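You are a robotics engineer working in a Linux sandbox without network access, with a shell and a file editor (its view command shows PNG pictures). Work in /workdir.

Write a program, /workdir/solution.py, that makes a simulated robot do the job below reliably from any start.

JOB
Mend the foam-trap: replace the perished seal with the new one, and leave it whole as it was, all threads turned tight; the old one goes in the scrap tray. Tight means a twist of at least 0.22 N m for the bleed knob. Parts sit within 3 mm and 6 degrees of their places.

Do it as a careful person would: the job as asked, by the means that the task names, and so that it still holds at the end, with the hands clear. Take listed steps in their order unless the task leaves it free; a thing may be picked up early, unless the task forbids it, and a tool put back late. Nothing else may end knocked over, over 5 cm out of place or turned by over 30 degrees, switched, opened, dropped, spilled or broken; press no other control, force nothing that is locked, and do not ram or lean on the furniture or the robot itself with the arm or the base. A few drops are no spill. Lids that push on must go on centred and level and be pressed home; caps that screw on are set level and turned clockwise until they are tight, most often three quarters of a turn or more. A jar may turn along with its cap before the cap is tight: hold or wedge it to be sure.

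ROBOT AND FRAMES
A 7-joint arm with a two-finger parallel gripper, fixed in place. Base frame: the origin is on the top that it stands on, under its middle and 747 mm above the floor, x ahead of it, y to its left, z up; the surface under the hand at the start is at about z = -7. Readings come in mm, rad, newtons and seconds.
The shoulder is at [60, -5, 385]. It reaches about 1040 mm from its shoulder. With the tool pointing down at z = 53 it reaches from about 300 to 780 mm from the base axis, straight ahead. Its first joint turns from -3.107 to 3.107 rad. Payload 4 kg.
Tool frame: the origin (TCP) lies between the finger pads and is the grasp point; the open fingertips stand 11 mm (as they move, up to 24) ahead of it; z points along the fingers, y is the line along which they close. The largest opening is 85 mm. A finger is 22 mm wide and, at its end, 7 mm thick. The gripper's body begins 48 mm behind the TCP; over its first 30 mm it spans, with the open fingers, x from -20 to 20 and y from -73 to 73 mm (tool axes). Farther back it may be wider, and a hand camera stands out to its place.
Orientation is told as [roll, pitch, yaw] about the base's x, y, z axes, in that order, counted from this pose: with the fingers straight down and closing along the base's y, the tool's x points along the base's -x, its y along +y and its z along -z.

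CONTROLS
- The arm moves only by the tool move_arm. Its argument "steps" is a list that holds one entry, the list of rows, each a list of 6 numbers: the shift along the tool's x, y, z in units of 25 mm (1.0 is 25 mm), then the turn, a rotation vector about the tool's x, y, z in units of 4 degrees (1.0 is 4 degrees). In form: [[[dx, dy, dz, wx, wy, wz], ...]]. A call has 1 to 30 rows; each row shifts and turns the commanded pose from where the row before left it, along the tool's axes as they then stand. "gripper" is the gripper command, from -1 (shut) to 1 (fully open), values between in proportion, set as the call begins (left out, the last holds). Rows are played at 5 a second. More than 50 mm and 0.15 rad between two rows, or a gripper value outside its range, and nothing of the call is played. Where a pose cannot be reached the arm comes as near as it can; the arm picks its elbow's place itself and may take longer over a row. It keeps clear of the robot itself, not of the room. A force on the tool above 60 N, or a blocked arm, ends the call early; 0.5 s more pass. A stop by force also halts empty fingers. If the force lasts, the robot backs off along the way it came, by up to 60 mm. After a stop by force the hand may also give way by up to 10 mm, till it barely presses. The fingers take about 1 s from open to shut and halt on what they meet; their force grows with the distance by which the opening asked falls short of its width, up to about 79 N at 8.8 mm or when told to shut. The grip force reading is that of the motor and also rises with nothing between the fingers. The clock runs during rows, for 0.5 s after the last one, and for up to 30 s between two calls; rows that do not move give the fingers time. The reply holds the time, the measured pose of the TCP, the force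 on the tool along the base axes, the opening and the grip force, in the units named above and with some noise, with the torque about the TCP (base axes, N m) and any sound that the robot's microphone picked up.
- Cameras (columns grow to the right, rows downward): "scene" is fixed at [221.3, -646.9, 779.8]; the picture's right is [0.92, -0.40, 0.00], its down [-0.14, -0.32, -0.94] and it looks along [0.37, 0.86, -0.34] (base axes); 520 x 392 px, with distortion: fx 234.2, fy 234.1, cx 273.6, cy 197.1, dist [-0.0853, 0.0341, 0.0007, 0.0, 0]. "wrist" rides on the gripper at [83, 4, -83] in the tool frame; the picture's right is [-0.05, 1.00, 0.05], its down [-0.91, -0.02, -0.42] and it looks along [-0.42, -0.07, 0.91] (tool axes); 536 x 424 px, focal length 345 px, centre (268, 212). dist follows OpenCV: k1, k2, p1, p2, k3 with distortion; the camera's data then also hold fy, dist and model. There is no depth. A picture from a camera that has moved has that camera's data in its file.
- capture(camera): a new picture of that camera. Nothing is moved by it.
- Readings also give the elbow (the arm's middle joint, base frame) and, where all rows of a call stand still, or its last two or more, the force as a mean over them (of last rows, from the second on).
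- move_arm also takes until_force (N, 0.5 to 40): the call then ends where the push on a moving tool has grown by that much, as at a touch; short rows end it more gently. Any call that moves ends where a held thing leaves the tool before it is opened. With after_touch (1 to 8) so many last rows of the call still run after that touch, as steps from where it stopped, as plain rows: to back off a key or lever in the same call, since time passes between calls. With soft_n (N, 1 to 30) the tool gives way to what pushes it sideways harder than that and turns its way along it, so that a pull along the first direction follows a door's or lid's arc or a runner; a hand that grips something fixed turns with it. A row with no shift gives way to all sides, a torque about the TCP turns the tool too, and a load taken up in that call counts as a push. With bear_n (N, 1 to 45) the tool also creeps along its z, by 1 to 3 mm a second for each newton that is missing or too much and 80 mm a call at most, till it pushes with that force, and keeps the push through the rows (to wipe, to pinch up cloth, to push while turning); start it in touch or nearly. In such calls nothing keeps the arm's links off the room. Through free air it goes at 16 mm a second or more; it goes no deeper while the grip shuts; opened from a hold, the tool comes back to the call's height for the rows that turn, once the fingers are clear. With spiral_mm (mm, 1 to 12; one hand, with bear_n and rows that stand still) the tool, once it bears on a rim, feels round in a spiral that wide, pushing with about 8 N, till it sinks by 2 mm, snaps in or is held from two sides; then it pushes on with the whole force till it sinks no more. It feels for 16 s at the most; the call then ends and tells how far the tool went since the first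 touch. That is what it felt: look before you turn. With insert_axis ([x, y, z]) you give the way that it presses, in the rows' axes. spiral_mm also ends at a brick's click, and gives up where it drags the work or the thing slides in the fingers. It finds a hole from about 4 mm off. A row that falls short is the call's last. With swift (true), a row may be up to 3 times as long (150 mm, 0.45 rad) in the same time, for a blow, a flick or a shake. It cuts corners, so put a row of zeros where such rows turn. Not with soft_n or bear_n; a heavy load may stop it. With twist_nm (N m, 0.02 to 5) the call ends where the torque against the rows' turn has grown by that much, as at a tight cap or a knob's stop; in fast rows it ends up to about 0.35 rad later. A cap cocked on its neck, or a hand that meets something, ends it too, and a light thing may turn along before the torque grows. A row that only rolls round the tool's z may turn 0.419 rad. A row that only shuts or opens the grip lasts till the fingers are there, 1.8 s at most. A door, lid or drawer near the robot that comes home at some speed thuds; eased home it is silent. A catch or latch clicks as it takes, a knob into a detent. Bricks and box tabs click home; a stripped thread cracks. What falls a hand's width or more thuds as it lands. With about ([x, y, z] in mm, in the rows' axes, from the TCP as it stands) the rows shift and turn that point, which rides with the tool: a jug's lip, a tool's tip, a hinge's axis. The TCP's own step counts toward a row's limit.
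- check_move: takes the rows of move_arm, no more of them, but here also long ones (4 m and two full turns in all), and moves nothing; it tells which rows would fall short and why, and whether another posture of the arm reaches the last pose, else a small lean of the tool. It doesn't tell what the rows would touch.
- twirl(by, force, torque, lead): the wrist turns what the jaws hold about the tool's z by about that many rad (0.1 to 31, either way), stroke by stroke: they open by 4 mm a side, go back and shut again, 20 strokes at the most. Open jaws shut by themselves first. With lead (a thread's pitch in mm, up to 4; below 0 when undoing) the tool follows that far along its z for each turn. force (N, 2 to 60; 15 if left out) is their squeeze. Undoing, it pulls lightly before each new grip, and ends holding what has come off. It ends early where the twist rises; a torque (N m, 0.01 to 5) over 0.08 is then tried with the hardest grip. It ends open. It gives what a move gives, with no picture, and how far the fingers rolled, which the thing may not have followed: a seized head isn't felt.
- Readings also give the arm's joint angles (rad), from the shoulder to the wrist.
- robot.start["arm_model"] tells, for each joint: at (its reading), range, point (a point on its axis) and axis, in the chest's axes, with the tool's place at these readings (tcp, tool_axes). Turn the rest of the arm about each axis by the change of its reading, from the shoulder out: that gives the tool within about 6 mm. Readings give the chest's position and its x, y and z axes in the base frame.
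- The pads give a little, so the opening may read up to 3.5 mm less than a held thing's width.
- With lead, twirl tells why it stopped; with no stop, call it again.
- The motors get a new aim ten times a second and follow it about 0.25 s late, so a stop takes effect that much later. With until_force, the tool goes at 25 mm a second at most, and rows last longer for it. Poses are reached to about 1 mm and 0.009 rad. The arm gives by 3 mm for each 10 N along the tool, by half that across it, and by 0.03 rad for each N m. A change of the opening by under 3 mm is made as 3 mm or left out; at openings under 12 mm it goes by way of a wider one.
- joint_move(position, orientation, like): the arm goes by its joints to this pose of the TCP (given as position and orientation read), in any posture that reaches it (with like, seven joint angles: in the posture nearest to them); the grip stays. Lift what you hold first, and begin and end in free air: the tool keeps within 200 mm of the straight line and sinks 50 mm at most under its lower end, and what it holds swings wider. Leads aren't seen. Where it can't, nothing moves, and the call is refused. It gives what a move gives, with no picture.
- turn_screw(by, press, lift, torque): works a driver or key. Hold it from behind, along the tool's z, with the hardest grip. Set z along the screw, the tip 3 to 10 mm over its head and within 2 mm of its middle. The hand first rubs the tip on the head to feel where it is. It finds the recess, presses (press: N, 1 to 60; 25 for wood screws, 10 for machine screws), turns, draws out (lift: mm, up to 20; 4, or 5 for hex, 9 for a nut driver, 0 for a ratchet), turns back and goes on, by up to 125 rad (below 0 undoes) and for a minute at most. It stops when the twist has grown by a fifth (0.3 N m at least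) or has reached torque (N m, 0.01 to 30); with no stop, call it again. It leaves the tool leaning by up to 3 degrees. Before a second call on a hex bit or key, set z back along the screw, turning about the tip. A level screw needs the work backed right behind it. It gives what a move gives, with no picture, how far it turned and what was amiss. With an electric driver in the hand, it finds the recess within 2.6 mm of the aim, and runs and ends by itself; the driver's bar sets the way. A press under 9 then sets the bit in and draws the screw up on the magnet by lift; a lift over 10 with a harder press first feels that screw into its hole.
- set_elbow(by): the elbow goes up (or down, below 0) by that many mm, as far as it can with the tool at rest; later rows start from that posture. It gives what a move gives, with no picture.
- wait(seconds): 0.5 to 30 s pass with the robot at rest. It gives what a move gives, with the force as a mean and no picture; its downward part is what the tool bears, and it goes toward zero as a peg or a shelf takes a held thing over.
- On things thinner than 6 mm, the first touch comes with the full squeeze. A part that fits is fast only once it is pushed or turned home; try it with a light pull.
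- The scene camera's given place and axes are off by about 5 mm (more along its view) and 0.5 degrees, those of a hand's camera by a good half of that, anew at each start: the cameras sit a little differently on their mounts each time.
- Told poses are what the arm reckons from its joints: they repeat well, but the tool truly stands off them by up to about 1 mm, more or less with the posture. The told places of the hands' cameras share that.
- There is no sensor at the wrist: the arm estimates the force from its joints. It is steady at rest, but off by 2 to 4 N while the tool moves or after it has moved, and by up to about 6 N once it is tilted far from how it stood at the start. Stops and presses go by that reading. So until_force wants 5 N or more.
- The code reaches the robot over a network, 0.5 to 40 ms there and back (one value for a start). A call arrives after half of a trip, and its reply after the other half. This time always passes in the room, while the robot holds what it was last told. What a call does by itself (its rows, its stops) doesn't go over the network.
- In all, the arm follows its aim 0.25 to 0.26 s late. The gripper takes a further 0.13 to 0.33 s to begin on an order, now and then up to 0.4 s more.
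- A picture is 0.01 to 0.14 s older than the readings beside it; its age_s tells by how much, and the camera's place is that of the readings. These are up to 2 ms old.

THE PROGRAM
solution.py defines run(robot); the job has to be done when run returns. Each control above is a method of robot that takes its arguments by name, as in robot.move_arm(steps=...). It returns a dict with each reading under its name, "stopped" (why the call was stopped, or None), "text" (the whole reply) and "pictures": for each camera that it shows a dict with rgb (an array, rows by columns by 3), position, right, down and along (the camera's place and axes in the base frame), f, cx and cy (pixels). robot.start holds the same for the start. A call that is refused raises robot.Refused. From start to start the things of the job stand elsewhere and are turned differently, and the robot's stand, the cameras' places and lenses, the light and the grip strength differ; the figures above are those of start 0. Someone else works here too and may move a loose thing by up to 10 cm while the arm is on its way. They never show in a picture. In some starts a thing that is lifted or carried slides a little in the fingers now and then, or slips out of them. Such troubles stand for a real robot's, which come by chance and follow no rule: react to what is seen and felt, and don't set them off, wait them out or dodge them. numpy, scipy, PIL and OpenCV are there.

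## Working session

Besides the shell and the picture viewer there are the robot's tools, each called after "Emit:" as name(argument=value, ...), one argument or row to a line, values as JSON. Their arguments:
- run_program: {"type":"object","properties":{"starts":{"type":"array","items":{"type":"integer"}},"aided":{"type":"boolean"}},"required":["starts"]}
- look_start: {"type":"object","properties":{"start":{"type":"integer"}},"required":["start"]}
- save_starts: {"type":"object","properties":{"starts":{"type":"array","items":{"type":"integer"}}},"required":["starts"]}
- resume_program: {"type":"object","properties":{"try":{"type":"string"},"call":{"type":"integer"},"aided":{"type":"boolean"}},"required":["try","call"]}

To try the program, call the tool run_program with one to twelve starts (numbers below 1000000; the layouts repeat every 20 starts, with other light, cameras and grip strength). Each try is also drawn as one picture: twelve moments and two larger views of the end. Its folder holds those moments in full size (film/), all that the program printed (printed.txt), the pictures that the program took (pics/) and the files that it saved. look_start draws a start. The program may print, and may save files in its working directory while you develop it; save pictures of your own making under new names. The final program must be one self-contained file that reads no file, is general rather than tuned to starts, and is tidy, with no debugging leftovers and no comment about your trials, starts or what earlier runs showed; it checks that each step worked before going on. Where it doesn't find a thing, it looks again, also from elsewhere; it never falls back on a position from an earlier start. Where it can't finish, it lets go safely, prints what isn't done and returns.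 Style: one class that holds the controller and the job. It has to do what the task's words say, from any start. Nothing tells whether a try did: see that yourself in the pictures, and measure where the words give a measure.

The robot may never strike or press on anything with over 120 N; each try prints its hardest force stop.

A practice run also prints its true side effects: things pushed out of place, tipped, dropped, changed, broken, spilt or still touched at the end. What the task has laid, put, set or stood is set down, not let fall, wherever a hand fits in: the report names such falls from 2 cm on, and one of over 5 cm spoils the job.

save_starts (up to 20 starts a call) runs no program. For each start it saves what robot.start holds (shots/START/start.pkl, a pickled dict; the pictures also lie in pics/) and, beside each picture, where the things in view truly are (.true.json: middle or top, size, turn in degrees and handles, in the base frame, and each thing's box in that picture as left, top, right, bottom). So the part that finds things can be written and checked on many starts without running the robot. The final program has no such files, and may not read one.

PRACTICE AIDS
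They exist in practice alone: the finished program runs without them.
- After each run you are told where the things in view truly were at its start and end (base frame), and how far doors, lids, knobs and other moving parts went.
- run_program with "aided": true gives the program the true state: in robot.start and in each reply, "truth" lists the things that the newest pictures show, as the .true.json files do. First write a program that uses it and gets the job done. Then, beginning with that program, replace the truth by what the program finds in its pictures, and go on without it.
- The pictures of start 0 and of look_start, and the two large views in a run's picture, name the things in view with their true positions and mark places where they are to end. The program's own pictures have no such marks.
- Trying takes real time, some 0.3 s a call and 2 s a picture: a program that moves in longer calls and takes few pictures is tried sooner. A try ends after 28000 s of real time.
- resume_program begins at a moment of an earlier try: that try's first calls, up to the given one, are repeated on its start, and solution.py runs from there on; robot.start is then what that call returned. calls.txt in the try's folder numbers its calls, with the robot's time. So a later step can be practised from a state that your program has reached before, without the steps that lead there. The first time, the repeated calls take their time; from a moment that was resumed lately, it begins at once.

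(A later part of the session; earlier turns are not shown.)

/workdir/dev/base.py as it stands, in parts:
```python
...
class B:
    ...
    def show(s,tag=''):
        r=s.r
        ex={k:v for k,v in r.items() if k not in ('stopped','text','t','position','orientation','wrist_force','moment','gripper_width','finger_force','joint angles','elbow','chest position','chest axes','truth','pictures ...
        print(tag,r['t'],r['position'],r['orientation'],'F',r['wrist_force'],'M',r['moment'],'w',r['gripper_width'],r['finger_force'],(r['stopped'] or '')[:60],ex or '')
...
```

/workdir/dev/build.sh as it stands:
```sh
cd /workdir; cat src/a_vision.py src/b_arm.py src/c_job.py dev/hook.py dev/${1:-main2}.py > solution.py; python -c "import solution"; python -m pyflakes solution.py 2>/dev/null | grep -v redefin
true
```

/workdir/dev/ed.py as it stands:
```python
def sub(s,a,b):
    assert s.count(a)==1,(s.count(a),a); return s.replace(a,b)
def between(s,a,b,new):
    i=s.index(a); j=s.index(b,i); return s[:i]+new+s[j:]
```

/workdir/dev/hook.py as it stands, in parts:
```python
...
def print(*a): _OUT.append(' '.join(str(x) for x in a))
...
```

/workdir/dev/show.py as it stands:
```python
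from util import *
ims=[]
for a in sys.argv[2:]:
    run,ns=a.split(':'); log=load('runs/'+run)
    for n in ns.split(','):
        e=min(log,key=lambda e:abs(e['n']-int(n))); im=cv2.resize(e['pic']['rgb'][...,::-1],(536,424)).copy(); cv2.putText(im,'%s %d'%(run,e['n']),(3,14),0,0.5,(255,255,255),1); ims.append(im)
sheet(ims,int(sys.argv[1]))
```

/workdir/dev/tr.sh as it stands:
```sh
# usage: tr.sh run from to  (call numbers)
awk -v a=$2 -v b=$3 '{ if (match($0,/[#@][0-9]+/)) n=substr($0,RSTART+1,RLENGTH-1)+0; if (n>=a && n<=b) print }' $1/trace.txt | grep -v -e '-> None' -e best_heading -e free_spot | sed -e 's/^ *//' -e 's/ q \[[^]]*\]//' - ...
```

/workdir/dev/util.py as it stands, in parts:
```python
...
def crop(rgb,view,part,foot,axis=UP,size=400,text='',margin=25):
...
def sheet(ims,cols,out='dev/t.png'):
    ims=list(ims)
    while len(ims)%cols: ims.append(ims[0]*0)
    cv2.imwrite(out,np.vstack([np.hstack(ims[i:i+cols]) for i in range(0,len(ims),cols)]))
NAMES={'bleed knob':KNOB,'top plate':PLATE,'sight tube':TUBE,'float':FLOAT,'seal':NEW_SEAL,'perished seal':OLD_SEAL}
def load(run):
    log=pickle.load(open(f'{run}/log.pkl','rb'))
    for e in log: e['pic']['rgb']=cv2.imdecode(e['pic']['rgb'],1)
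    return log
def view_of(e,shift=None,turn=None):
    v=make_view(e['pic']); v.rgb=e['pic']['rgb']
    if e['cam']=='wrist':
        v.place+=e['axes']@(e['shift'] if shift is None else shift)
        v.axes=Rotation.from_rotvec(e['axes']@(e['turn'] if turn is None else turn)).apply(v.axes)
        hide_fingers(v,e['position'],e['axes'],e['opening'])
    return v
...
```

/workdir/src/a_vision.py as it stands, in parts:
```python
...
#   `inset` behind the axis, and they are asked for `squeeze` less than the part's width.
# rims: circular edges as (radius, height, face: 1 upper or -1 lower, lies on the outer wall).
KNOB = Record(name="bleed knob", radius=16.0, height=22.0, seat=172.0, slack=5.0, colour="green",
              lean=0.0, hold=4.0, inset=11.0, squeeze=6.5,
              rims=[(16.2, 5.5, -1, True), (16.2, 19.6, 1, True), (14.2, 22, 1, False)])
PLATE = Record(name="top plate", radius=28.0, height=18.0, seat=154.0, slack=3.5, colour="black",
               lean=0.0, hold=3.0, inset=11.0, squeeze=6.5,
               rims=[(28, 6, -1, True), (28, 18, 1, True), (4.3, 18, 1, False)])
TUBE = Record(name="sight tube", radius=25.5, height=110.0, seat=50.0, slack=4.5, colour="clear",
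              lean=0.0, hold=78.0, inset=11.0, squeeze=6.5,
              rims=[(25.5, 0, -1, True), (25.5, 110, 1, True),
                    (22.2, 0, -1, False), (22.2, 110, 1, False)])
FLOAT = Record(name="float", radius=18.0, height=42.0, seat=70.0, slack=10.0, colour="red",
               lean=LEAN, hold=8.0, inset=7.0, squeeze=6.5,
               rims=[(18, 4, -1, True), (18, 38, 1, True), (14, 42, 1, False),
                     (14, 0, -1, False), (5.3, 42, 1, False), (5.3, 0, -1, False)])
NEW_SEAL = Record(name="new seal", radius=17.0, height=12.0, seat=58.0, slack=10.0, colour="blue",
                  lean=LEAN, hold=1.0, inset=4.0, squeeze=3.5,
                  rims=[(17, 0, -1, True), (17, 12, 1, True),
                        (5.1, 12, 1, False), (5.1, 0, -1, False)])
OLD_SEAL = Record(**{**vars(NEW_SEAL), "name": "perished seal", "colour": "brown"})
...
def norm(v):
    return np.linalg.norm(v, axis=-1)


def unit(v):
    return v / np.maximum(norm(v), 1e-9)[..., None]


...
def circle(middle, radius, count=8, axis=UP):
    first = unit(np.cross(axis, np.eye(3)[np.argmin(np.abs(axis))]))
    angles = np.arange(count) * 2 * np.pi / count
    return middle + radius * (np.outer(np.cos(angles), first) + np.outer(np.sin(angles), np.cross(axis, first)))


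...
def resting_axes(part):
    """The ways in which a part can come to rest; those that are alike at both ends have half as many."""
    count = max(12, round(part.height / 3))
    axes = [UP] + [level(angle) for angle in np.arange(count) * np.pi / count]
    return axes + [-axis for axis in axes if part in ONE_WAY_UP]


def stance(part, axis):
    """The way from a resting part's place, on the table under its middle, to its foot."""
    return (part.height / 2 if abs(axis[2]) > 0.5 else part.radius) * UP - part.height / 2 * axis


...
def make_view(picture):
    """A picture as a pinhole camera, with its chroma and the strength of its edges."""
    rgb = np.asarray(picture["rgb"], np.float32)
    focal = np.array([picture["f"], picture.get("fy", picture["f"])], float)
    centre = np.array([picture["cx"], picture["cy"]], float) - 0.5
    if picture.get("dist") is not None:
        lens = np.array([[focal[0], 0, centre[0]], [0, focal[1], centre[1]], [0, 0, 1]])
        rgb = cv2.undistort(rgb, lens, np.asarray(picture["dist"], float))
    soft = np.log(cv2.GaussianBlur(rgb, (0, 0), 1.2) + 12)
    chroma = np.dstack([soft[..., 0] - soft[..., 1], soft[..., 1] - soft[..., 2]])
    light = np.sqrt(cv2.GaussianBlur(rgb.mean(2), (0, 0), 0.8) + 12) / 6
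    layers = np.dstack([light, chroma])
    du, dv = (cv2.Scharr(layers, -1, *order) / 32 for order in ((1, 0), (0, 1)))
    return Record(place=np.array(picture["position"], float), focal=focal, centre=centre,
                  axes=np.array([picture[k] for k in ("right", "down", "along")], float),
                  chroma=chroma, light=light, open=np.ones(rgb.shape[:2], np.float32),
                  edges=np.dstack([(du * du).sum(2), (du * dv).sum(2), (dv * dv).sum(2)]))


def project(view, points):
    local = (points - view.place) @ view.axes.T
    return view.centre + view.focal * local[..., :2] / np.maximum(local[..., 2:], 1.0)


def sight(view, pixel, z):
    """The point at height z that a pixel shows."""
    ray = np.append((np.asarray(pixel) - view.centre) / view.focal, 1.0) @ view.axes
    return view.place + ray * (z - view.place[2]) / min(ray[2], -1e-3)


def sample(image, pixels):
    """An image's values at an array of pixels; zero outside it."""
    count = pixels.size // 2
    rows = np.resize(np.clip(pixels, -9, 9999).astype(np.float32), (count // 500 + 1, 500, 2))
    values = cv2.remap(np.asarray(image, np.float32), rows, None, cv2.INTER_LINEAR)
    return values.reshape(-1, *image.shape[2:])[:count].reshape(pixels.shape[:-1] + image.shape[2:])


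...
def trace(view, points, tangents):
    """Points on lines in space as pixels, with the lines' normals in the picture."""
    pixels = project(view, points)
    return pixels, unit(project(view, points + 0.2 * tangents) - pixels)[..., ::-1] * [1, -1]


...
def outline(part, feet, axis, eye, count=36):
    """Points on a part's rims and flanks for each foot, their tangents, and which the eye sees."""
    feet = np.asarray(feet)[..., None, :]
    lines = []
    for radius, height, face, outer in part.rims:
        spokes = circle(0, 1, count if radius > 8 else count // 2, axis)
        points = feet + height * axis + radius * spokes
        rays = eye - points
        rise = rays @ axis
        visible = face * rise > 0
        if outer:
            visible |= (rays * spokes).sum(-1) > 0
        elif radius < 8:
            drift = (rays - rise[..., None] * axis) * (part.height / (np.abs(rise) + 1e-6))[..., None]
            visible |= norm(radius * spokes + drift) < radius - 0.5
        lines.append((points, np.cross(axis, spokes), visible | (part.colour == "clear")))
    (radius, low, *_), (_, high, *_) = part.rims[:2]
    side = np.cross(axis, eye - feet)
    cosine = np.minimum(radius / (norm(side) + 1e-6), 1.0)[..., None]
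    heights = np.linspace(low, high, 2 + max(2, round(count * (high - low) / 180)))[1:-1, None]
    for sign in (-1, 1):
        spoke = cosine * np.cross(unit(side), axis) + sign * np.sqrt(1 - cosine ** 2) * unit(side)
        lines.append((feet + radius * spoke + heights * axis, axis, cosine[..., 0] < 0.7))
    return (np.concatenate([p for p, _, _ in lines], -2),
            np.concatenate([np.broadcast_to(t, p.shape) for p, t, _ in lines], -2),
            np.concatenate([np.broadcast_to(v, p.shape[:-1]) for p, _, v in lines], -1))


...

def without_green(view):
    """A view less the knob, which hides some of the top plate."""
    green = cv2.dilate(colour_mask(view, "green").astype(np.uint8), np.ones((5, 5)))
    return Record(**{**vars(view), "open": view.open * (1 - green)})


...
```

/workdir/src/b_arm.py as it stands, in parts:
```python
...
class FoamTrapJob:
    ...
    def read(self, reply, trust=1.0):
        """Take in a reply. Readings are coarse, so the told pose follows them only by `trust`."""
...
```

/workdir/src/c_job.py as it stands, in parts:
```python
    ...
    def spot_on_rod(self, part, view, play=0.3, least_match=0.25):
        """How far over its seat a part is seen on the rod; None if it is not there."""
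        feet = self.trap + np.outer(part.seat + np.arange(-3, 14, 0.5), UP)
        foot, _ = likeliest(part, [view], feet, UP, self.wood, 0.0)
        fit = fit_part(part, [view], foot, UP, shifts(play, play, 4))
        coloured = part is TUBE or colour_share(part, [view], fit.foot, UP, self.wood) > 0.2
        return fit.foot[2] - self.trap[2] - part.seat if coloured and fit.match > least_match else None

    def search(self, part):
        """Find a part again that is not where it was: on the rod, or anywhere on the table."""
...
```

```bash
cd /workdir && cat > dev/rec.py <<'E'
import sys,glob,re,numpy as np
def arr(s): return np.array([float(x) for x in s.split()])
H={'bleed knob':22,'top plate':18,'sight tube':110,'float':42,'new seal':12,'perished seal':12}
for run in sorted(sum([glob.glob('runs/%s*'%a) for a in sys.argv[1:]],[])):
    L=open(run+'/trace.txt').read().split('\n'); out=None; print(run[5:])
    for i,l in enumerate(L):
        if l.startswith('DROP') or (out is None and l.startswith('The') and 'mended' not in l): out=[l.split(' at call')[0][4:20]]
        if out is None: continue
        m=re.search(r'@(\d+) find_part \((.*?),.*place=\[(.*?)\] axis=\[(.*?)\] fallen=\w+ match=([\d.]+) score=([\d.]+).*TRUE \[(.*?)\] tilt (\d+)',l)
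        if m:
            p,a,t=arr(m[3]),arr(m[4]),arr(m[7]); ok='True' in L[i+1]; r=re.search(r'spot \(.*?,(\d+)',L[i+1])
            d=np.hypot(*(p-t)[:2]); tilt=round(np.degrees(np.arccos(np.clip(a[2],-1,1))))
            if ok or int(r[1])>20: out.append('%s:%s%s%d/%s%s m%s'%(m[1],'W' if int(r[1])>200 else '', '' if ok else 'no',tilt,m[8],' d%.0f'%d if d>2.5 else '',m[5][2:]))
        if l.startswith('The') and 'left' not in l: out.append('!'+l.split(': ')[1][:22])
        if 'out of reach' in l: out.append('SHORT')
        if re.search(r'@\d+ spot_on_rod.*-> [-\d]',l) and 'search' in L[i+1]: out.append('ROD')
        if l.startswith(('OK','FAILED')): print('  ',' '.join(out)[:520],'=>',l[:100] if l[0]=='F' else 'OK'); out=None
E
python dev/rec.py 021
```

```text
021_start0
    bleed knob 81:W0/180 m52 85:180/180 m79 89:180/180 m71 100:no0/90 m31 100:90/90 m52 104:90/90 m48 114:no0/90 d4 m26 114:90/90 m41 118:90/90 m39 128:no0/90 d4 m27 128:no90/90 m33 !it did not stay where  140:W180/90 d4 m51 144:90/90 m87 148:90/90 m40 158:no0/90 d3 m27 158:no90/90 d5 m30 !it did not stay where  169:W180/90 d4 m50 173:90/90 m87 177:90/90 m39 187:no0/90 d5 m24 187:no90/90 m32 !it did not stay where  199:W0/90 d4 m48 203:90/90 d8 m38 207:no90/90 d8 m42 218:Wno90/90 d21 m17 230:Wno90/90 d566 m28 => FAILED the bleed knob is lost 230  TRUE [495. 301.  -2.] tilt 90
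    top plate 256:W0/0 m74 260:0/0 m90 270:0/0 m90 => OK
    sight tube 293:W90/90 d692 m44 298:no90/90 d623 m24 309:W90/90 d663 m66 => FAILED the arm does not reach where it has to 323  TRUE [ 306. -180. -777.] tilt 90
    float 348:W90/90 d547 m49 => FAILED the arm does not reach where it has to 359  TRUE [695. -50. -10.] tilt 90
    perished seal 382:W0/180 m85 386:0/180 m78 !the fingers met someth 400:W0/180 m78 404:0/180 m74 !the fingers met someth 419:W0/180 m80 423:0/180 m76 !the fingers met someth 437:W0/180 m74 441:0/180 m76 452:0/180 m71 => OK
    new seal 477:W90/90 m65 481:90/90 m72 493:no0/0 m31 493:0/0 m39 497:0/0 m68 => OK
021_start1
    bleed knob 83:W180/0 d223 m50 87:180/0 d223 m60 99:no0/90 m34 99:no90/90 m32 !it did not stay where  112:W90/90 m39 116:90/90 m68 126:0/0 m69 131:0/0 m71 141:0/0 m72 => OK
    top plate 166:W90/0 d155 m63 SHORT SHORT => FAILED the arm does not reach where it has to 177  TRUE [515. 358.  -4.] tilt 0
    sight tube 199:W90/90 d254 m51 203:90/90 d263 m45 208:no90/90 d206 m34 220:W90/90 d254 m53 224:90/90 d246 m42 229:no90/90 d128 m30 241:W90/90 d254 m53 245:90/90 d224 m42 250:90/90 d122 m68 255:90/90 d241 m41 261:90/90 d201 m45 266:90/90 d78 m43 271:no90/90 d71 m32 282:W90/90 d254 m54 286:90/90 d224 m42 291:90/90 d118 m62 => FAILED the sight tube could not be picked up 291  TRUE [452. 421. -34.] tilt 90
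    float 317:W90/90 d6 m49 321:90/90 d3 m51 !the fingers missed it; 336:W90/90 d5 m43 340:90/90 d3 m39 344:90/90 m64 348:90/90 m56 !it found no footing; t !it found no footing; t !it found no footing; t !it found no footing; t !it found no footing; t !it found no footing; t => FAILED the float could not be put in its place 378  TRUE [483. 256.  -7.] tilt 90
    perished seal 412:W0/180 d3 m77 416:0/180 m79 429:0/180 m75 => OK
    new seal 475:W0/0 d385 m45 479:0/0 d383 m57 => OK
021_start2
    bleed knob 79:W180/0 m92 83:0/0 m75 88:0/0 m82 101:0/0 m76 => OK
    top plate 124:W0/0 m81 128:0/0 m89 !the fingers missed it; 143:W0/0 m93 147:0/0 m88 157:0/0 m86 => OK
    sight tube 181:W90/90 d808 m68 => FAILED the arm does not reach where it has to 192  TRUE [623. 192. -39.] tilt 90
    float 217:W0/0 m67 221:0/0 m80 231:0/0 m71 => OK
    perished seal 256:W0/0 m86 260:0/0 m66 272:0/0 m70 => OK
    new seal 300:Wno0/90 d2092 m00 312:Wno90/90 d2095 m21 => FAILED the new seal is lost 312  TRUE [ 1336. -1610.  -739.] tilt 90
021_start3
    bleed knob 87:W180/180 d3 m48 91:180/180 m61 104:no0/90 m28 104:90/90 m53 108:90/90 m37 118:no0/90 d4 m20 118:90/90 m54 122:no90/90 d3 m32 133:Wno0/90 d648 m00 145:Wno90/90 d636 m20 => FAILED the bleed knob is lost 145  TRUE [479. 436.   2.] tilt 90
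    top plate 168:W90/0 d258 m52 172:no90/0 d226 m32 SHORT SHORT SHORT 185:W90/0 d228 m41 189:90/0 d196 m48 SHORT SHORT => FAILED the arm does not reach where it has to 201  TRUE [472. 441.  -3.] tilt 0
    sight tube 223:W90/90 d160 m43 227:no90/90 d312 m22 SHORT SHORT SHORT 240:W90/90 d439 m79 SHORT SHORT => FAILED the arm does not reach where it has to 250  TRUE [575. 373. -32.] tilt 90
    float 272:W90/90 d3 m45 276:90/90 m71 !it found no footing; t !it found no footing; t !it found no footing; t !it found no footing; t !it found no footing; t !it found no footing; t !it found no footing; t => FAILED the float could not be put in its place 308  TRUE [635. 566.  -6.] tilt 90
    perished seal 342:W90/0 d294 m74 346:90/0 d306 m42 350:90/0 d268 m47 354:90/0 d310 m42 358:90/0 d294 m58 362:90/0 d294 m54 366:90/0 d309 m43 370:90/0 d263 m57 374:90/0 d266 m61 378:90/0 d305 m39 382:90/0 d269 m44 386:90/0 d286 m50 390:90/0 d276 m60 => FAILED the perished seal could not be picked up 390  TRUE [440. 267.  55.] tilt 0
    new seal 416:W0/0 d132 m50 420:0/0 d132 m50 => OK
021_start5
    bleed knob 95:Wno90/90 d3466 m30 107:Wno90/90 d3465 m14 => FAILED the bleed knob is lost 107  TRUE [-2578. -2302.  -745.] tilt 90
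    top plate 131:W0/0 m67 135:0/0 m90 145:0/0 m87 => OK
    sight tube 168:W90/90 d458 m48 172:no90/90 d397 m20 183:W90/90 d171 m47 187:90/90 d32 m35 192:90/90 d3 m39 196:90/90 m48 212:W90/90 d520 m47 216:no90/90 d459 m22 228:W90/90 d216 m44 232:90/90 d88 m50 237:no90/90 d227 m24 249:W90/90 d216 m48 253:90/90 d92 m73 258:no90/90 d210 m34 270:W90/90 d226 m63 274:90/90 d269 m41 279:90/90 d330 m42 284:90/90 d350 m62 289:no90/90 d306 m30 300:W90/90 d236 m47 304:90/90 d252 m82 309:no0/90 d244 m29 321:W90/90 d214 m45 325:no90/90 d267 m34 337:W90/90 d240 m54 => FAILED the sight tube could not be picked up 337  TRUE [512. 382. -39.] tilt 90
    float 364:Wno90/90 d773 m19 376:Wno90/90 d5 m35 => FAILED the float is lost 376  TRUE [762. 536. -13.] tilt 90
    perished seal 404:W0/180 m77 408:0/180 m69 !the fingers met someth 421:W0/180 m75 425:0/180 m56 !the fingers met someth 439:W0/180 m72 443:0/180 m62 !the fingers met someth 457:W0/180 m76 461:0/180 m62 !the fingers met someth 475:W0/180 d10 m73 479:0/180 d11 m61 !the fingers met someth 493:W0/180 m79 497:0/180 m65 !the fingers met someth 511:W0/180 m87 515:0/180 m65 !the fingers met someth 529:W0/180 d5 m85 => FAILED the perished seal could not be put in its place 529  TRUE [569. 292.  -6.] tilt 180
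    new seal 576:W0/0 m52 581:0/0 m65 => OK
021_start6
    bleed knob 73:W180/0 m68 78:0/0 m71 82:0/0 m77 92:0/0 m79 => OK
    top plate 116:W180/0 d268 m84 120:180/0 d268 m89 131:no0/90 d8 m20 131:90/90 m69 135:90/90 m77 145:no0/90 d99 m20 145:90/90 m77 149:90/90 m93 159:0/0 m86 163:0/0 m91 173:0/0 m92 => OK
    sight tube 197:W90/90 d529 m58 SHORT SHORT => FAILED the arm does not reach where it has to 207  TRUE [ 101. -437.  -30.] tilt 90
    float 232:W90/90 d4 m39 236:90/90 d10 m46 241:90/90 m82 245:90/90 m79 256:0/90 d71 m83 260:0/90 d71 m77 270:0/180 m81 => OK
    perished seal 294:W0/0 d131 m86 298:0/0 d131 m68 310:0/180 m74 => OK
    new seal 336:W90/90 m65 341:90/90 m79 354:0/0 m63 358:0/0 m64 => OK
021_start7
    bleed knob 76:W180/180 m88 81:180/180 m78 94:no0/90 m34 94:90/90 m50 98:90/90 m80 108:0/0 m79 113:0/0 m79 123:0/0 m77 => OK
    top plate 149:W0/0 m73 153:0/0 m80 164:0/0 m83 => OK
    sight tube 184:W90/90 d651 m62 SHORT SHORT => FAILED the arm does not reach where it has to 195  TRUE [492. -32. -37.] tilt 90
    float 219:Wno90/90 m38 231:W90/90 m42 236:90/90 m72 !the fingers met someth 249:W90/90 m39 253:90/90 m72 !it found no footing; t !it found no footing; t !it found no footing; t !it found no footing; t !it found no footing; t !it found no footing; t => FAILED the float could not be put in its place 280  TRUE [495.  71. -10.] tilt 90
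    perished seal 314:W0/0 m83 318:0/0 m73 !the fingers missed it; 332:W0/0 m82 336:0/0 m70 SHORT SHORT => FAILED the arm does not reach where it has to 356  TRUE [818. 340.  38.] tilt 0
    new seal 393:W90/90 m59 397:90/90 m75 408:0/0 m83 412:0/0 m61 => OK
021_start8
    bleed knob 124:Wno90/87 d970 m11 136:W90/87 m57 SHORT SHORT => FAILED the arm does not reach where it has to 146  TRUE [ 400. -881.    3.] tilt 87
    top plate 170:W180/180 m74 174:180/180 m88 184:no0/90 d125 m22 184:no90/90 d7 m35 !it did not stay where  197:W90/90 d200 m49 201:90/90 d216 m60 205:90/90 d209 m37 209:90/90 d196 m55 213:90/90 d216 m41 217:no90/90 d167 m32 228:W90/90 d186 m54 232:no90/90 d219 m26 245:W90/90 d150 m61 249:no90/90 d215 m28 261:W90/90 m49 265:90/90 d14 m43 269:90/90 d7 m42 273:90/90 m90 277:no90/90 d12 m30 289:W90/90 d176 m49 293:no90/90 d170 m29 306:W90/90 d232 m42 => FAILED the top plate could not be picked up 306  TRUE [ 224. -479.   17.] tilt 90
    sight tube 331:W90/90 d135 m49 335:no90/90 d137 m32 348:W90/90 d676 m53 352:no0/90 d568 m23 365:W90/90 d111 m54 369:no90/90 d82 m30 382:W90/90 d162 m58 386:no90/90 d218 m35 398:W90/90 d592 m53 403:no90/90 d471 m32 414:W90/90 d397 m52 SHORT SHORT => FAILED the arm does not reach where it has to 426  TRUE [ 139. -524.  -31.] tilt 90
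    float 449:W90/0 d372 m45 => FAILED the arm does not reach where it has to 460  TRUE [ 214. -459.   -2.] tilt 0
    perished seal 489:W90/60 d371 m71 => FAILED the arm does not reach where it has to 500  TRUE [ 150. -565.   10.] tilt 60
    new seal 526:Wno90/90 d2536 m09 SHORT 538:Wno90/90 d2534 m11 => FAILED the new seal is lost 538  TRUE [-749. 2424. -731.] tilt 90
```

```bash
cd /workdir && sh dev/tr.sh runs/021_start7 250 266 | grep -v -e likeliest -e fit_part| cut -c1-200; sh dev/tr.sh runs/021_start0 100 128 | grep -e best_grip -e find_part | cut -c1-200; python dev/show.py 3 021_start0:104,386 021_start5:408 021_start7:253 021_start2:128 021_start7:318
```

```text
#250 732.2 [445.0,36.9,399.7] F [-0.5,-0.5,2.8] w 58.5 0.1 
#251 736.3 [503.4,64.4,400.0] F [0.3,-2.6,0.4] w 58.5 0.1 
#252 738.4 [503.5,64.7,89.4] F [-0.4,-1.9,1.1] w 58.5 0.1 
@253 find_part (float,0.30) -> {part=float place=[496.49 70.99 -6.84] axis=[-0.73 0.68 0. ] fallen=True match=0.72 score=0.51} TRUE [495. 71. -10.] tilt 90
@253 spot (float,120,0.35) -> True TRUE [495. 71. -10.] tilt 90
@253 spot_again ({part=float place=[495.4 71.18 -6.91] axis=[-0.76 0.65 0. ] fallen=True match=0.39 score=0.33}) -> True 
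#254 739.9 [503.2,64.0,78.5] F [-1.0,-1.0,0.9] w 58.5 0.1 
#255 742.6 [503.2,64.4,28.5] F [0.0,-1.2,8.0] w 58.8 1.4 
#256 744.7 [505.8,62.9,30.6] F [2.4,-3.7,8.0] w 35.7 20.3 
@ HELD {part=float width=36.00 axis=[ 0.82 0. -0.57] foot=[-16.45 -0. 30.69]} lean 55.1 base [482.13 82.82 14.62] TRUE [495. 71. -10.] tilt 90 TOOL [-0. 0.61 23.79]
#257 746.2 [503.4,63.9,96.6] F [0.4,-0.8,0.7] w 35.7 19.8 
#258 752.6 [499.1,2.5,58.6] F [-0.4,-1.4,1.7] w 35.7 19.6 
#259 753.5 [499.6,1.8,49.6] F [-5.7,-1.3,21.0] w 35.7 19.6 
#260 754.6 [500.1,1.6,50.0] F [-1.3,-1.3,4.0] w 35.7 19.7 STOP row 3
The float: it found no footing; trying again.
#261 758.7 [500.7,1.5,227.8] F [-2.0,-0.9,1.0] w 35.7 19.9 
#262 760.6 [500.5,2.3,58.5] F [-1.5,-0.9,3.3] w 35.7 19.2 
#263 761.7 [500.0,1.4,41.7] F [-1.8,-1.4,2.3] w 35.7 19.8 
#264 762.8 [500.0,1.3,41.2] F [-2.0,-0.6,3.2] w 35.7 19.0 STOP row 3
The float: it found no footing; trying again.
#265 767.1 [499.1,1.1,228.2] F [-2.1,0.2,1.0] w 35.7 19.8 
#266 769.0 [499.4,1.3,58.7] F [-1.8,-0.6,2.1] w 35.7 19.9 
@100 find_part (bleed knob,0.00) -> {part=bleed knob place=[495.89 310.22 -7.55] fallen=False match=0.31 score=0.17} TRUE [495. 308. -2.] tilt 90
@100 find_part (bleed knob,0.30) -> {part=bleed knob place=[495.89 310.22 -7.55] fallen=False match=0.31 score=0.17} TRUE [495. 308. -2.] tilt 90
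@100 find_part (bleed knob,0.30) -> {part=bleed knob place=[494.72 308.07 -7.52] axis=[-0.86 0.5 0. ] fallen=True match=0.52 score=0.20} TRUE [495. 308. -2.] tilt 90
@100 best_grip (bleed knob,54.00) -> {heading=1.04 lean=0.00 width=22.00 foot=[0. 0. 0.] up=[0. 0. 1.] tcp=[ 0. 0. 35.28]} TRUE [495. 308. -2.] tilt 90
@104 find_part (bleed knob,0.30) -> {part=bleed knob place=[494.09 308.77 -7.45] axis=[-0.86 0.52 0. ] fallen=True match=0.48 score=0.17} TRUE [495. 308. -2.] tilt 90
@114 find_part (bleed knob,0.00) -> {part=bleed knob place=[491. 313.32 -7.55] fallen=False match=0.26 score=0.11} TRUE [495. 312. -2.] tilt 90
@114 find_part (bleed knob,0.30) -> {part=bleed knob place=[491. 313.32 -7.55] fallen=False match=0.26 score=0.11} TRUE [495. 312. -2.] tilt 90
@114 find_part (bleed knob,0.30) -> {part=bleed knob place=[493.81 313.36 -7.39] axis=[-0.53 0.85 0. ] fallen=True match=0.41 score=0.18} TRUE [495. 312. -2.] tilt 90
@114 best_grip (bleed knob,54.00) -> {heading=0.56 lean=0.00 width=22.00 foot=[0. 0. 0.] up=[0. 0. 1.] tcp=[ 0. 0. 35.28]} TRUE [495. 312. -2.] tilt 90
@118 find_part (bleed knob,0.30) -> {part=bleed knob place=[493.86 312.9 -7.48] axis=[-0.59 0.8 0. ] fallen=True match=0.39 score=0.22} TRUE [495. 312. -2.] tilt 90
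@128 find_part (bleed knob,0.00) -> {part=bleed knob place=[490.33 313.05 -7.54] fallen=False match=0.27 score=0.12} TRUE [494. 312. -2.] tilt 90
@128 find_part (bleed knob,0.30) -> {part=bleed knob place=[490.33 313.05 -7.54] fallen=False match=0.27 score=0.12} TRUE [494. 312. -2.] tilt 90
@128 find_part (bleed knob,0.30) -> {part=bleed knob place=[493.07 312.79 -7.46] axis=[-0.62 0.78 0. ] fallen=True match=0.33 score=0.23} TRUE [494. 312. -2.] tilt 90
```

View /workdir/dev/t.png

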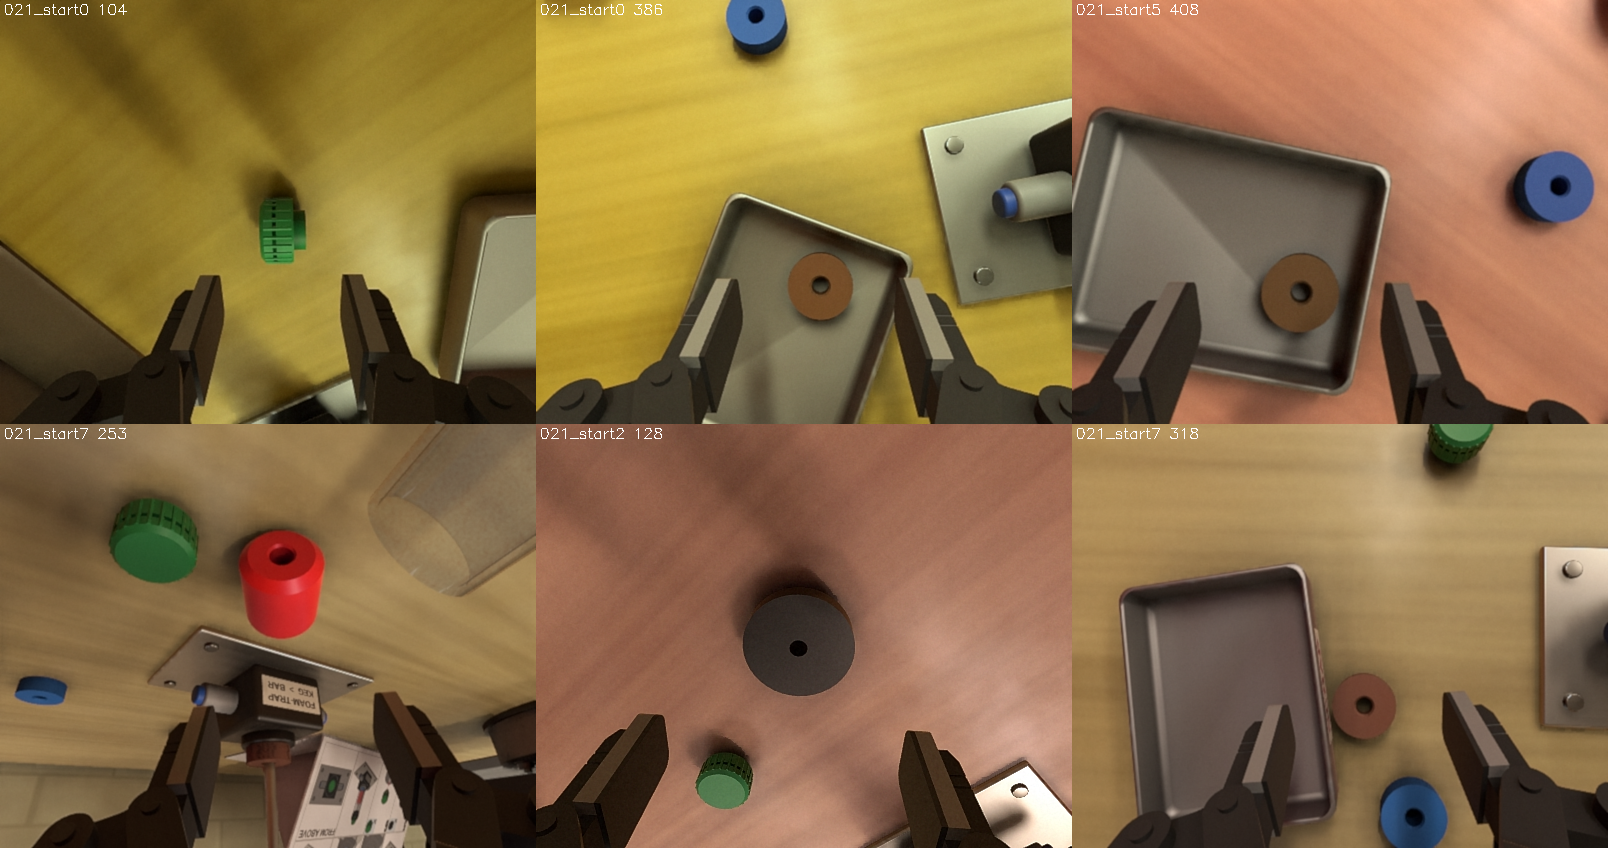

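```bash
cd /workdir && sh dev/tr.sh runs/021_start2 129 134 | grep '^#' | cut -c1-150; sh dev/tr.sh runs/021_start3 272 288 | grep -e '^#' -e HELD -e best_grip| cut -c1-200;  sh dev/tr.sh runs/021_start1 317 326 | grep -e '^#' -e HELD -e best_grip -e find_part | cut -c1-200; sh dev/tr.sh runs/021_start1 349 358 | grep -e '^#' -e HELD -e best_grip| cut -c1-200
```

```text
#129 441.5 [397.4,496.8,80.0] F [2.0,0.8,-0.8] w 78.5 0.0 
#130 444.8 [397.1,496.6,13.3] F [0.4,0.0,-0.2] w 78.5 0.0 
#131 446.1 [397.1,496.5,13.2] F [0.5,-0.1,-0.2] w 49.1 0.0 
#132 447.4 [397.0,496.7,14.3] F [-0.9,0.0,0.8] w 46.3 0.1 
#133 448.9 [397.0,496.6,14.2] F [-1.0,0.1,0.8] w 85.3 0.2 
#134 451.7 [396.6,495.9,319.1] F [1.9,-0.3,0.8] w 85.3 0.1 
@272 best_grip (float,64.00) -> {heading=3.98 lean=-0.61 width=36.00 foot=[14.11 15.55 18. ] up=[-0.67 -0.74 0. ] tcp=[-7. -7.72 32.88]} TRUE [635. 566. -6.] tilt 90
#273 711.9 [502.3,130.2,399.9] F [-0.3,0.7,0.5] w 58.1 0.0 
#274 715.8 [629.6,554.7,398.8] F [-0.1,0.6,0.1] w 58.1 0.0 
#275 718.7 [628.5,554.2,93.7] F [-0.9,2.4,-0.5] w 58.1 0.1 
#277 720.4 [627.1,555.7,82.0] F [0.5,-0.2,-0.2] w 58.1 0.1 
#278 723.1 [627.4,556.2,29.4] F [0.7,1.8,-0.5] w 58.1 0.0 
#279 724.8 [627.3,556.2,29.3] F [0.6,1.8,-0.5] w 35.7 20.3 
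@ HELD {part=float width=36.00 axis=[ 0.82 -0. -0.57] foot=[-17.34 0. 30.19]} lean 55.1 base [648.52 579.46 14.46] TRUE [635. 566. -6.] tilt 90 TOOL [-2.02 0.94 18.84]
#280 726.3 [628.1,556.6,100.0] F [0.0,1.8,-1.6] w 35.7 20.0 
#281 733.5 [548.2,480.2,78.5] F [1.8,0.2,-1.0] w 35.7 19.9 
#282 738.4 [489.8,424.2,64.1] F [-0.7,-0.4,-1.4] w 35.7 19.7 
#283 739.4 [490.1,424.9,47.3] F [-0.9,-1.1,0.9] w 35.7 20.2 
#284 740.6 [490.2,424.7,47.3] F [-0.8,-0.7,0.9] w 35.7 19.9 STOP row 3
#285 744.9 [490.6,424.8,232.4] F [-0.5,-2.3,-1.0] w 35.7 19.6 
#286 746.8 [493.7,428.6,63.1] F [-0.3,-1.6,0.0] w 35.7 19.7 
#287 747.7 [493.5,427.8,47.5] F [0.3,-1.1,2.1] w 35.7 19.6 
#288 748.9 [493.5,427.7,47.5] F [0.3,-1.1,1.4] w 35.7 19.3 STOP row 3
@317 find_part (float,0.30) -> {part=float place=[485.33 265.34 -3.96] axis=[0.52 0.85 0. ] fallen=True match=0.49 score=0.36} TRUE [486. 259. -7.] tilt 90
@317 best_grip (float,64.00) -> {heading=-0.55 lean=0.00 width=42.00 foot=[0. 0. 0.] up=[0. 0. 1.] tcp=[ 0. 0. 35.41]} TRUE [486. 259. -7.] tilt 90
#318 1006.6 [406.7,265.7,400.3] F [0.5,-1.9,-0.8] w 64.3 0.1 
#319 1009.0 [485.7,264.6,400.5] F [-0.2,-0.7,0.2] w 64.3 0.1 
#320 1011.1 [485.9,265.7,95.3] F [0.8,-0.1,1.6] w 64.3 0.1 
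@321 find_part (float,0.30) -> {part=float place=[483.43 259.95 -4.05] axis=[0.57 0.82 0. ] fallen=True match=0.51 score=0.32} TRUE [486. 259. -7.] tilt 90
#322 1012.2 [483.0,259.7,83.3] F [0.6,-0.6,0.6] w 64.3 0.2 
#323 1015.0 [484.0,260.0,31.0] F [0.0,-0.9,1.3] w 64.3 0.0 
#324 1016.5 [483.0,259.9,32.2] F [0.0,-1.7,1.3] w 36.0 12.6 
#325 1017.7 [484.0,260.0,32.4] F [1.2,-1.9,3.6] w 36.0 19.1 
#326 1019.2 [483.7,259.6,31.6] F [1.5,-0.5,0.2] w 85.3 0.0 
#349 1061.1 [474.3,260.8,80.1] F [0.5,-0.3,0.0] w 58.5 0.1 
#350 1063.8 [475.2,260.7,28.0] F [0.5,-0.5,1.6] w 58.5 0.0 
#351 1065.6 [475.2,260.4,27.5] F [0.5,-0.3,1.3] w 36.0 50.0 
@ HELD {part=float width=36.00 axis=[ 0.82 0. -0.58] foot=[-17.05 -0. 30.29]} lean 54.9 base [501.57 243.38 12.57] TRUE [483. 256. -7.] tilt 90 TOOL [ 0.47 0.53 16.18]
#352 1067.1 [474.9,260.1,97.5] F [-0.7,-1.1,0.0] w 36.0 49.6 
#353 1069.8 [475.3,259.7,380.7] F [0.1,-1.5,0.3] w 36.0 49.7 
#354 1076.3 [519.5,321.4,380.1] F [-0.4,-0.8,0.9] w 36.0 49.7 
#355 1079.8 [540.6,351.2,380.4] F [-0.2,-1.8,-2.0] w 36.0 49.4 
#356 1082.1 [540.5,352.5,62.3] F [0.5,-2.2,-1.1] w 36.0 49.8 
#357 1083.3 [540.3,352.2,45.2] F [1.2,-2.8,-0.8] w 36.0 49.8 
#358 1084.7 [541.3,351.7,43.5] F [-0.3,-1.1,-0.3] w 36.0 49.9 STOP row 4
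```

```bash
cd /workdir && cat > dev/t13.py <<'E'
from util import *
import re
def arr(s): return np.array([float(x) for x in s.split()])
ims=[]
for a in sys.argv[1:]:
    run,ns=a.split(':'); log=load('runs/'+run); T=open(f'runs/{run}/trace.txt').read()
    for n in ns.split(','):
        m=re.findall(r'@%s find_part \((.*?),.*place=\[(.*?)\] axis=\[(.*?)\]'%n,T)[-1]; part=NAMES[m[0].replace('new ','')]
        e=[e for e in log if e['n']==int(n)][0]; v=view_of(e); ax=unit(arr(m[2]))
        ims.append(crop(v.rgb,v,part,arr(m[1])+stance(part,ax),ax,330,a,12))
sheet(ims,4)
E
python dev/t13.py 021_start0:89,144 021_start7:81,98 021_start6:120,149 021_start8:174 021_start1:321
```

```text
(no output)
```

View /workdir/dev/t.png

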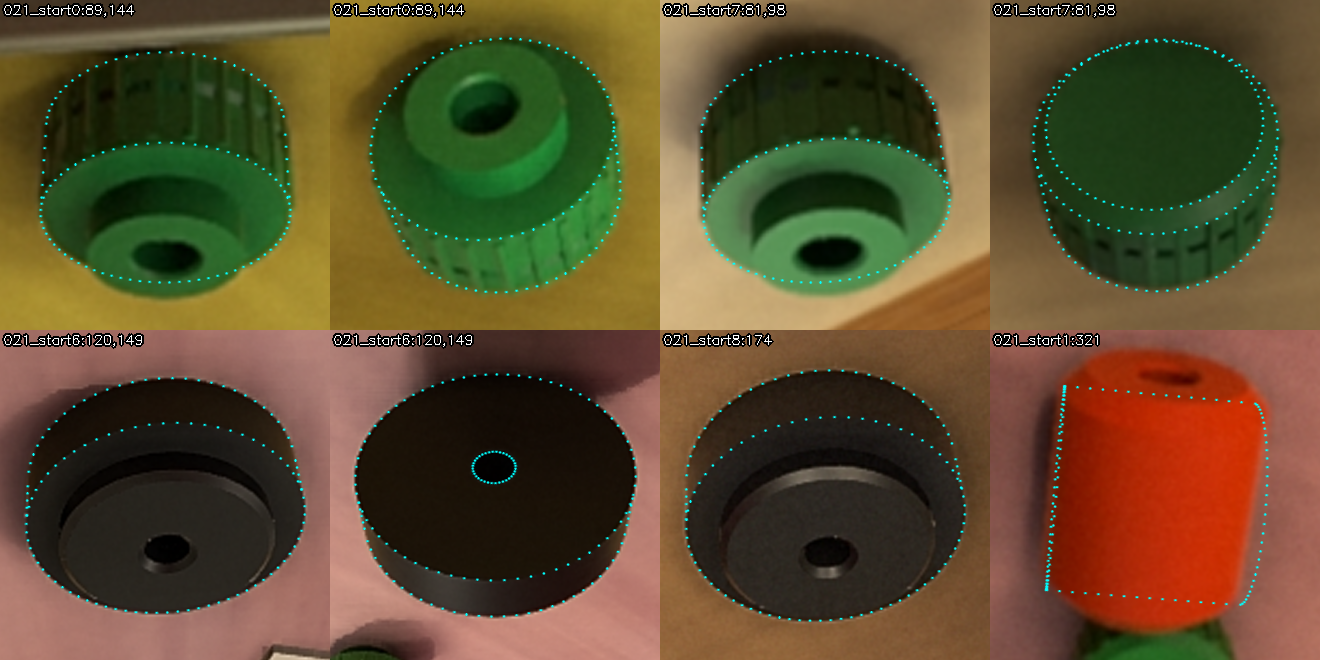

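```bash
cd /workdir && python - <<'E'
import sys,re; sys.path.insert(0,'dev')
from ed import *
s=open('src/a_vision.py').read()
s=sub(s,"face: 1 upper or -1 lower, lies on the outer wall).","face: 1 upper or -1 lower), those of the wall first.")
s=sub(s,"rims=[(16.2, 5.5, -1, True), (16.2, 19.6, 1, True), (14.2, 22, 1, False)])","rims=[(16.2, 5.5, -1), (16.2, 19.6, 1), (14.2, 22, 1), (10, 0, -1)])")
s=sub(s,"rims=[(28, 6, -1, True), (28, 18, 1, True), (4.3, 18, 1, False)])","rims=[(28, 6, -1), (28, 18, 1), (4.3, 18, 1), (21.5, 0.7, -1)])")
s=sub(s,"""rims=[(25.5, 0, -1, True), (25.5, 110, 1, True),
                    (22.2, 0, -1, False), (22.2, 110, 1, False)])""","rims=[(25.5, 0, -1), (25.5, 110, 1), (22.2, 0, -1), (22.2, 110, 1)])")
s=sub(s,"""rims=[(18, 4, -1, True), (18, 38, 1, True), (14, 42, 1, False),
                     (14, 0, -1, False), (5.3, 42, 1, False), (5.3, 0, -1, False)])""","rims=[(18, 4, -1), (18, 38, 1), (14, 0, -1), (14, 42, 1), (5.3, 0, -1), (5.3, 42, 1)])")
s=sub(s,"""rims=[(17, 0, -1, True), (17, 12, 1, True),
                        (5.1, 12, 1, False), (5.1, 0, -1, False)])""","rims=[(17, 0, -1), (17, 12, 1), (5.1, 0, -1), (5.1, 12, 1)])")
s=between(s,"    for radius, height, face, outer in part.rims:","    side = np.cross(axis, eye - feet)",'''    for radius, height, face in part.rims:
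        spokes = circle(0, 1, count if radius > 8 else count // 2, axis)
        points = feet + height * axis + radius * spokes
        rays = unit(eye - points)
        rise = rays @ axis
        visible = (np.abs(rise) if part is TUBE else face * rise) > 0.2
        if radius > 8:
            visible |= ((rays * spokes).sum(-1) > 0) & ((radius >= part.radius) | (face * rise > -0.5))
        else:
            drift = (rays - rise[..., None] * axis) * (part.height / (np.abs(rise) + 1e-6))[..., None]
            visible |= norm(radius * spokes + drift) < radius - 0.5
        lines.append((points, np.cross(axis, spokes), visible))
    (radius, low, _), (_, high, _) = part.rims[:2]
''')
s=sub(s,"max(12, round(part.height / 3))","max(18, round(part.height / 3))")
s=sub(s,'''def sight(view, pixel, z):
    """The point at height z that a pixel shows."""
    ray = np.append((np.asarray(pixel) - view.centre) / view.focal, 1.0) @ view.axes
    return view.place + ray * (z - view.place[2]) / min(ray[2], -1e-3)
''','''def sight(view, pixels, z):
    """The points at height z that pixels show."""
    rays = ((pixels - view.centre) / view.focal) @ view.axes[:2] + view.axes[2]
    return view.place + rays * (z - view.place[2]) / np.minimum(rays[..., 2:], -1e-3)
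''')
s=sub(s,'''def without_green(view):''','''def news(view, earlier, z):
    """A view less the edges that an earlier one, from about the same place over height z, had too."""
    pixels = np.indices(view.open.shape[::-1]).T
    now, then = (v.edges[..., 0] + v.edges[..., 2] for v in (view, earlier))
    then = sample(ndimage.maximum_filter(then, 5), project(earlier, sight(view, pixels, z)))
    return Record(**{**vars(view), "edges": view.edges * (now > 2.5 * then)[..., None]})


def without_green(view):''')
s=sub(s,"chroma=chroma, light=light, open=","chroma=chroma, open=")
open('src/a_vision.py','w').write(s)
E
grep -n "\.light" src/*.py
cat > dev/t14.py <<'E'
from util import *
run=sys.argv[1]; log=load('runs/'+run); ref=[e for e in log if 'survey:' in e['ctx']][:3]
es=[e for e in log if e['n']<=int(sys.argv[2])][-3:]; ims=[];ims2=[]
for a,b in zip(es,ref):
    print(a['position']-b['position']); v=view_of(a); n=news(v,view_of(b),a['trap'][2])
    ims.append(v.rgb[...,::-1]); ims2.append(np.dstack([np.clip(np.sqrt(n.edges[...,0]+n.edges[...,2])*255/0.05,0,255).astype(np.uint8)]*3))
sheet(ims+ims2,3)
E
python dev/t14.py 021_start2 181
```

```text
[ 0.8 -0.5 -0.6]
[-0.6  0.5  0.4]
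[ 0.2 -0.3 -1. ]
```

View /workdir/dev/t.png

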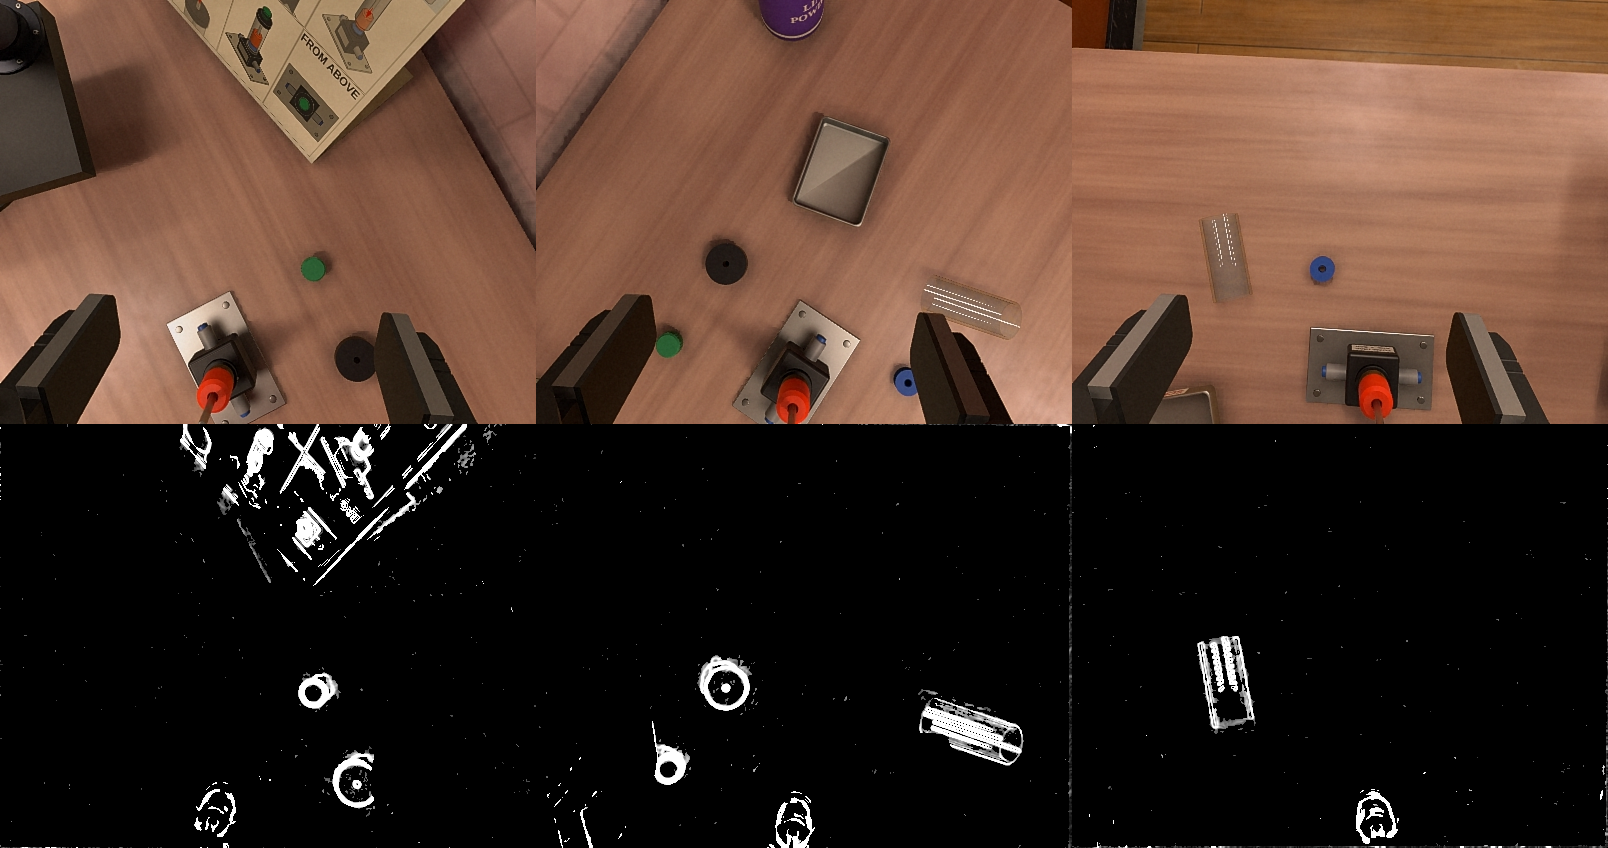

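```bash
cd /workdir && cat > dev/moved.py <<'E'
import sys,pickle,glob,numpy as np
for run in sorted(sum([glob.glob('runs/%s*'%a) for a in sys.argv[1:]],[])):
    try: log=pickle.load(open(run+'/log.pkl','rb'))
    except OSError: continue
    last={}; out=[]
    for e in log:
        for k in ('leaflet','scrap tray'):
            t=e['truth'].get(k)
            if t:
                p=np.array(t.get('centre',t.get('top')))[:2]
                if k in last and np.abs(p-last[k]).max()>1.5: out.append('%s@%d%s'%(k[:4],e['n'],(p-last[k]).astype(int)))
                last[k]=p
    if out: print(run[5:],*out)
E
python dev/moved.py 017 018 021
```

```text
021_start0 scra@393[-9  2] scra@411[-8  2] scra@430[-7 17]
021_start1 scra@429[2 1]
021_start2 leaf@88[-17  38] leaf@101[-10  13]
021_start5 scra@414[3 1] scra@431[-3  9] scra@449[-7  7] scra@485[-8 17] scra@503[-2  7] scra@534[-1  5]
021_start6 scra@225[ 2 -3]
021_start7 scra@325[-3 -5] scra@344[50 48] scra@346[88 43] scra@348[44 62] scra@363[-185 -255]
```

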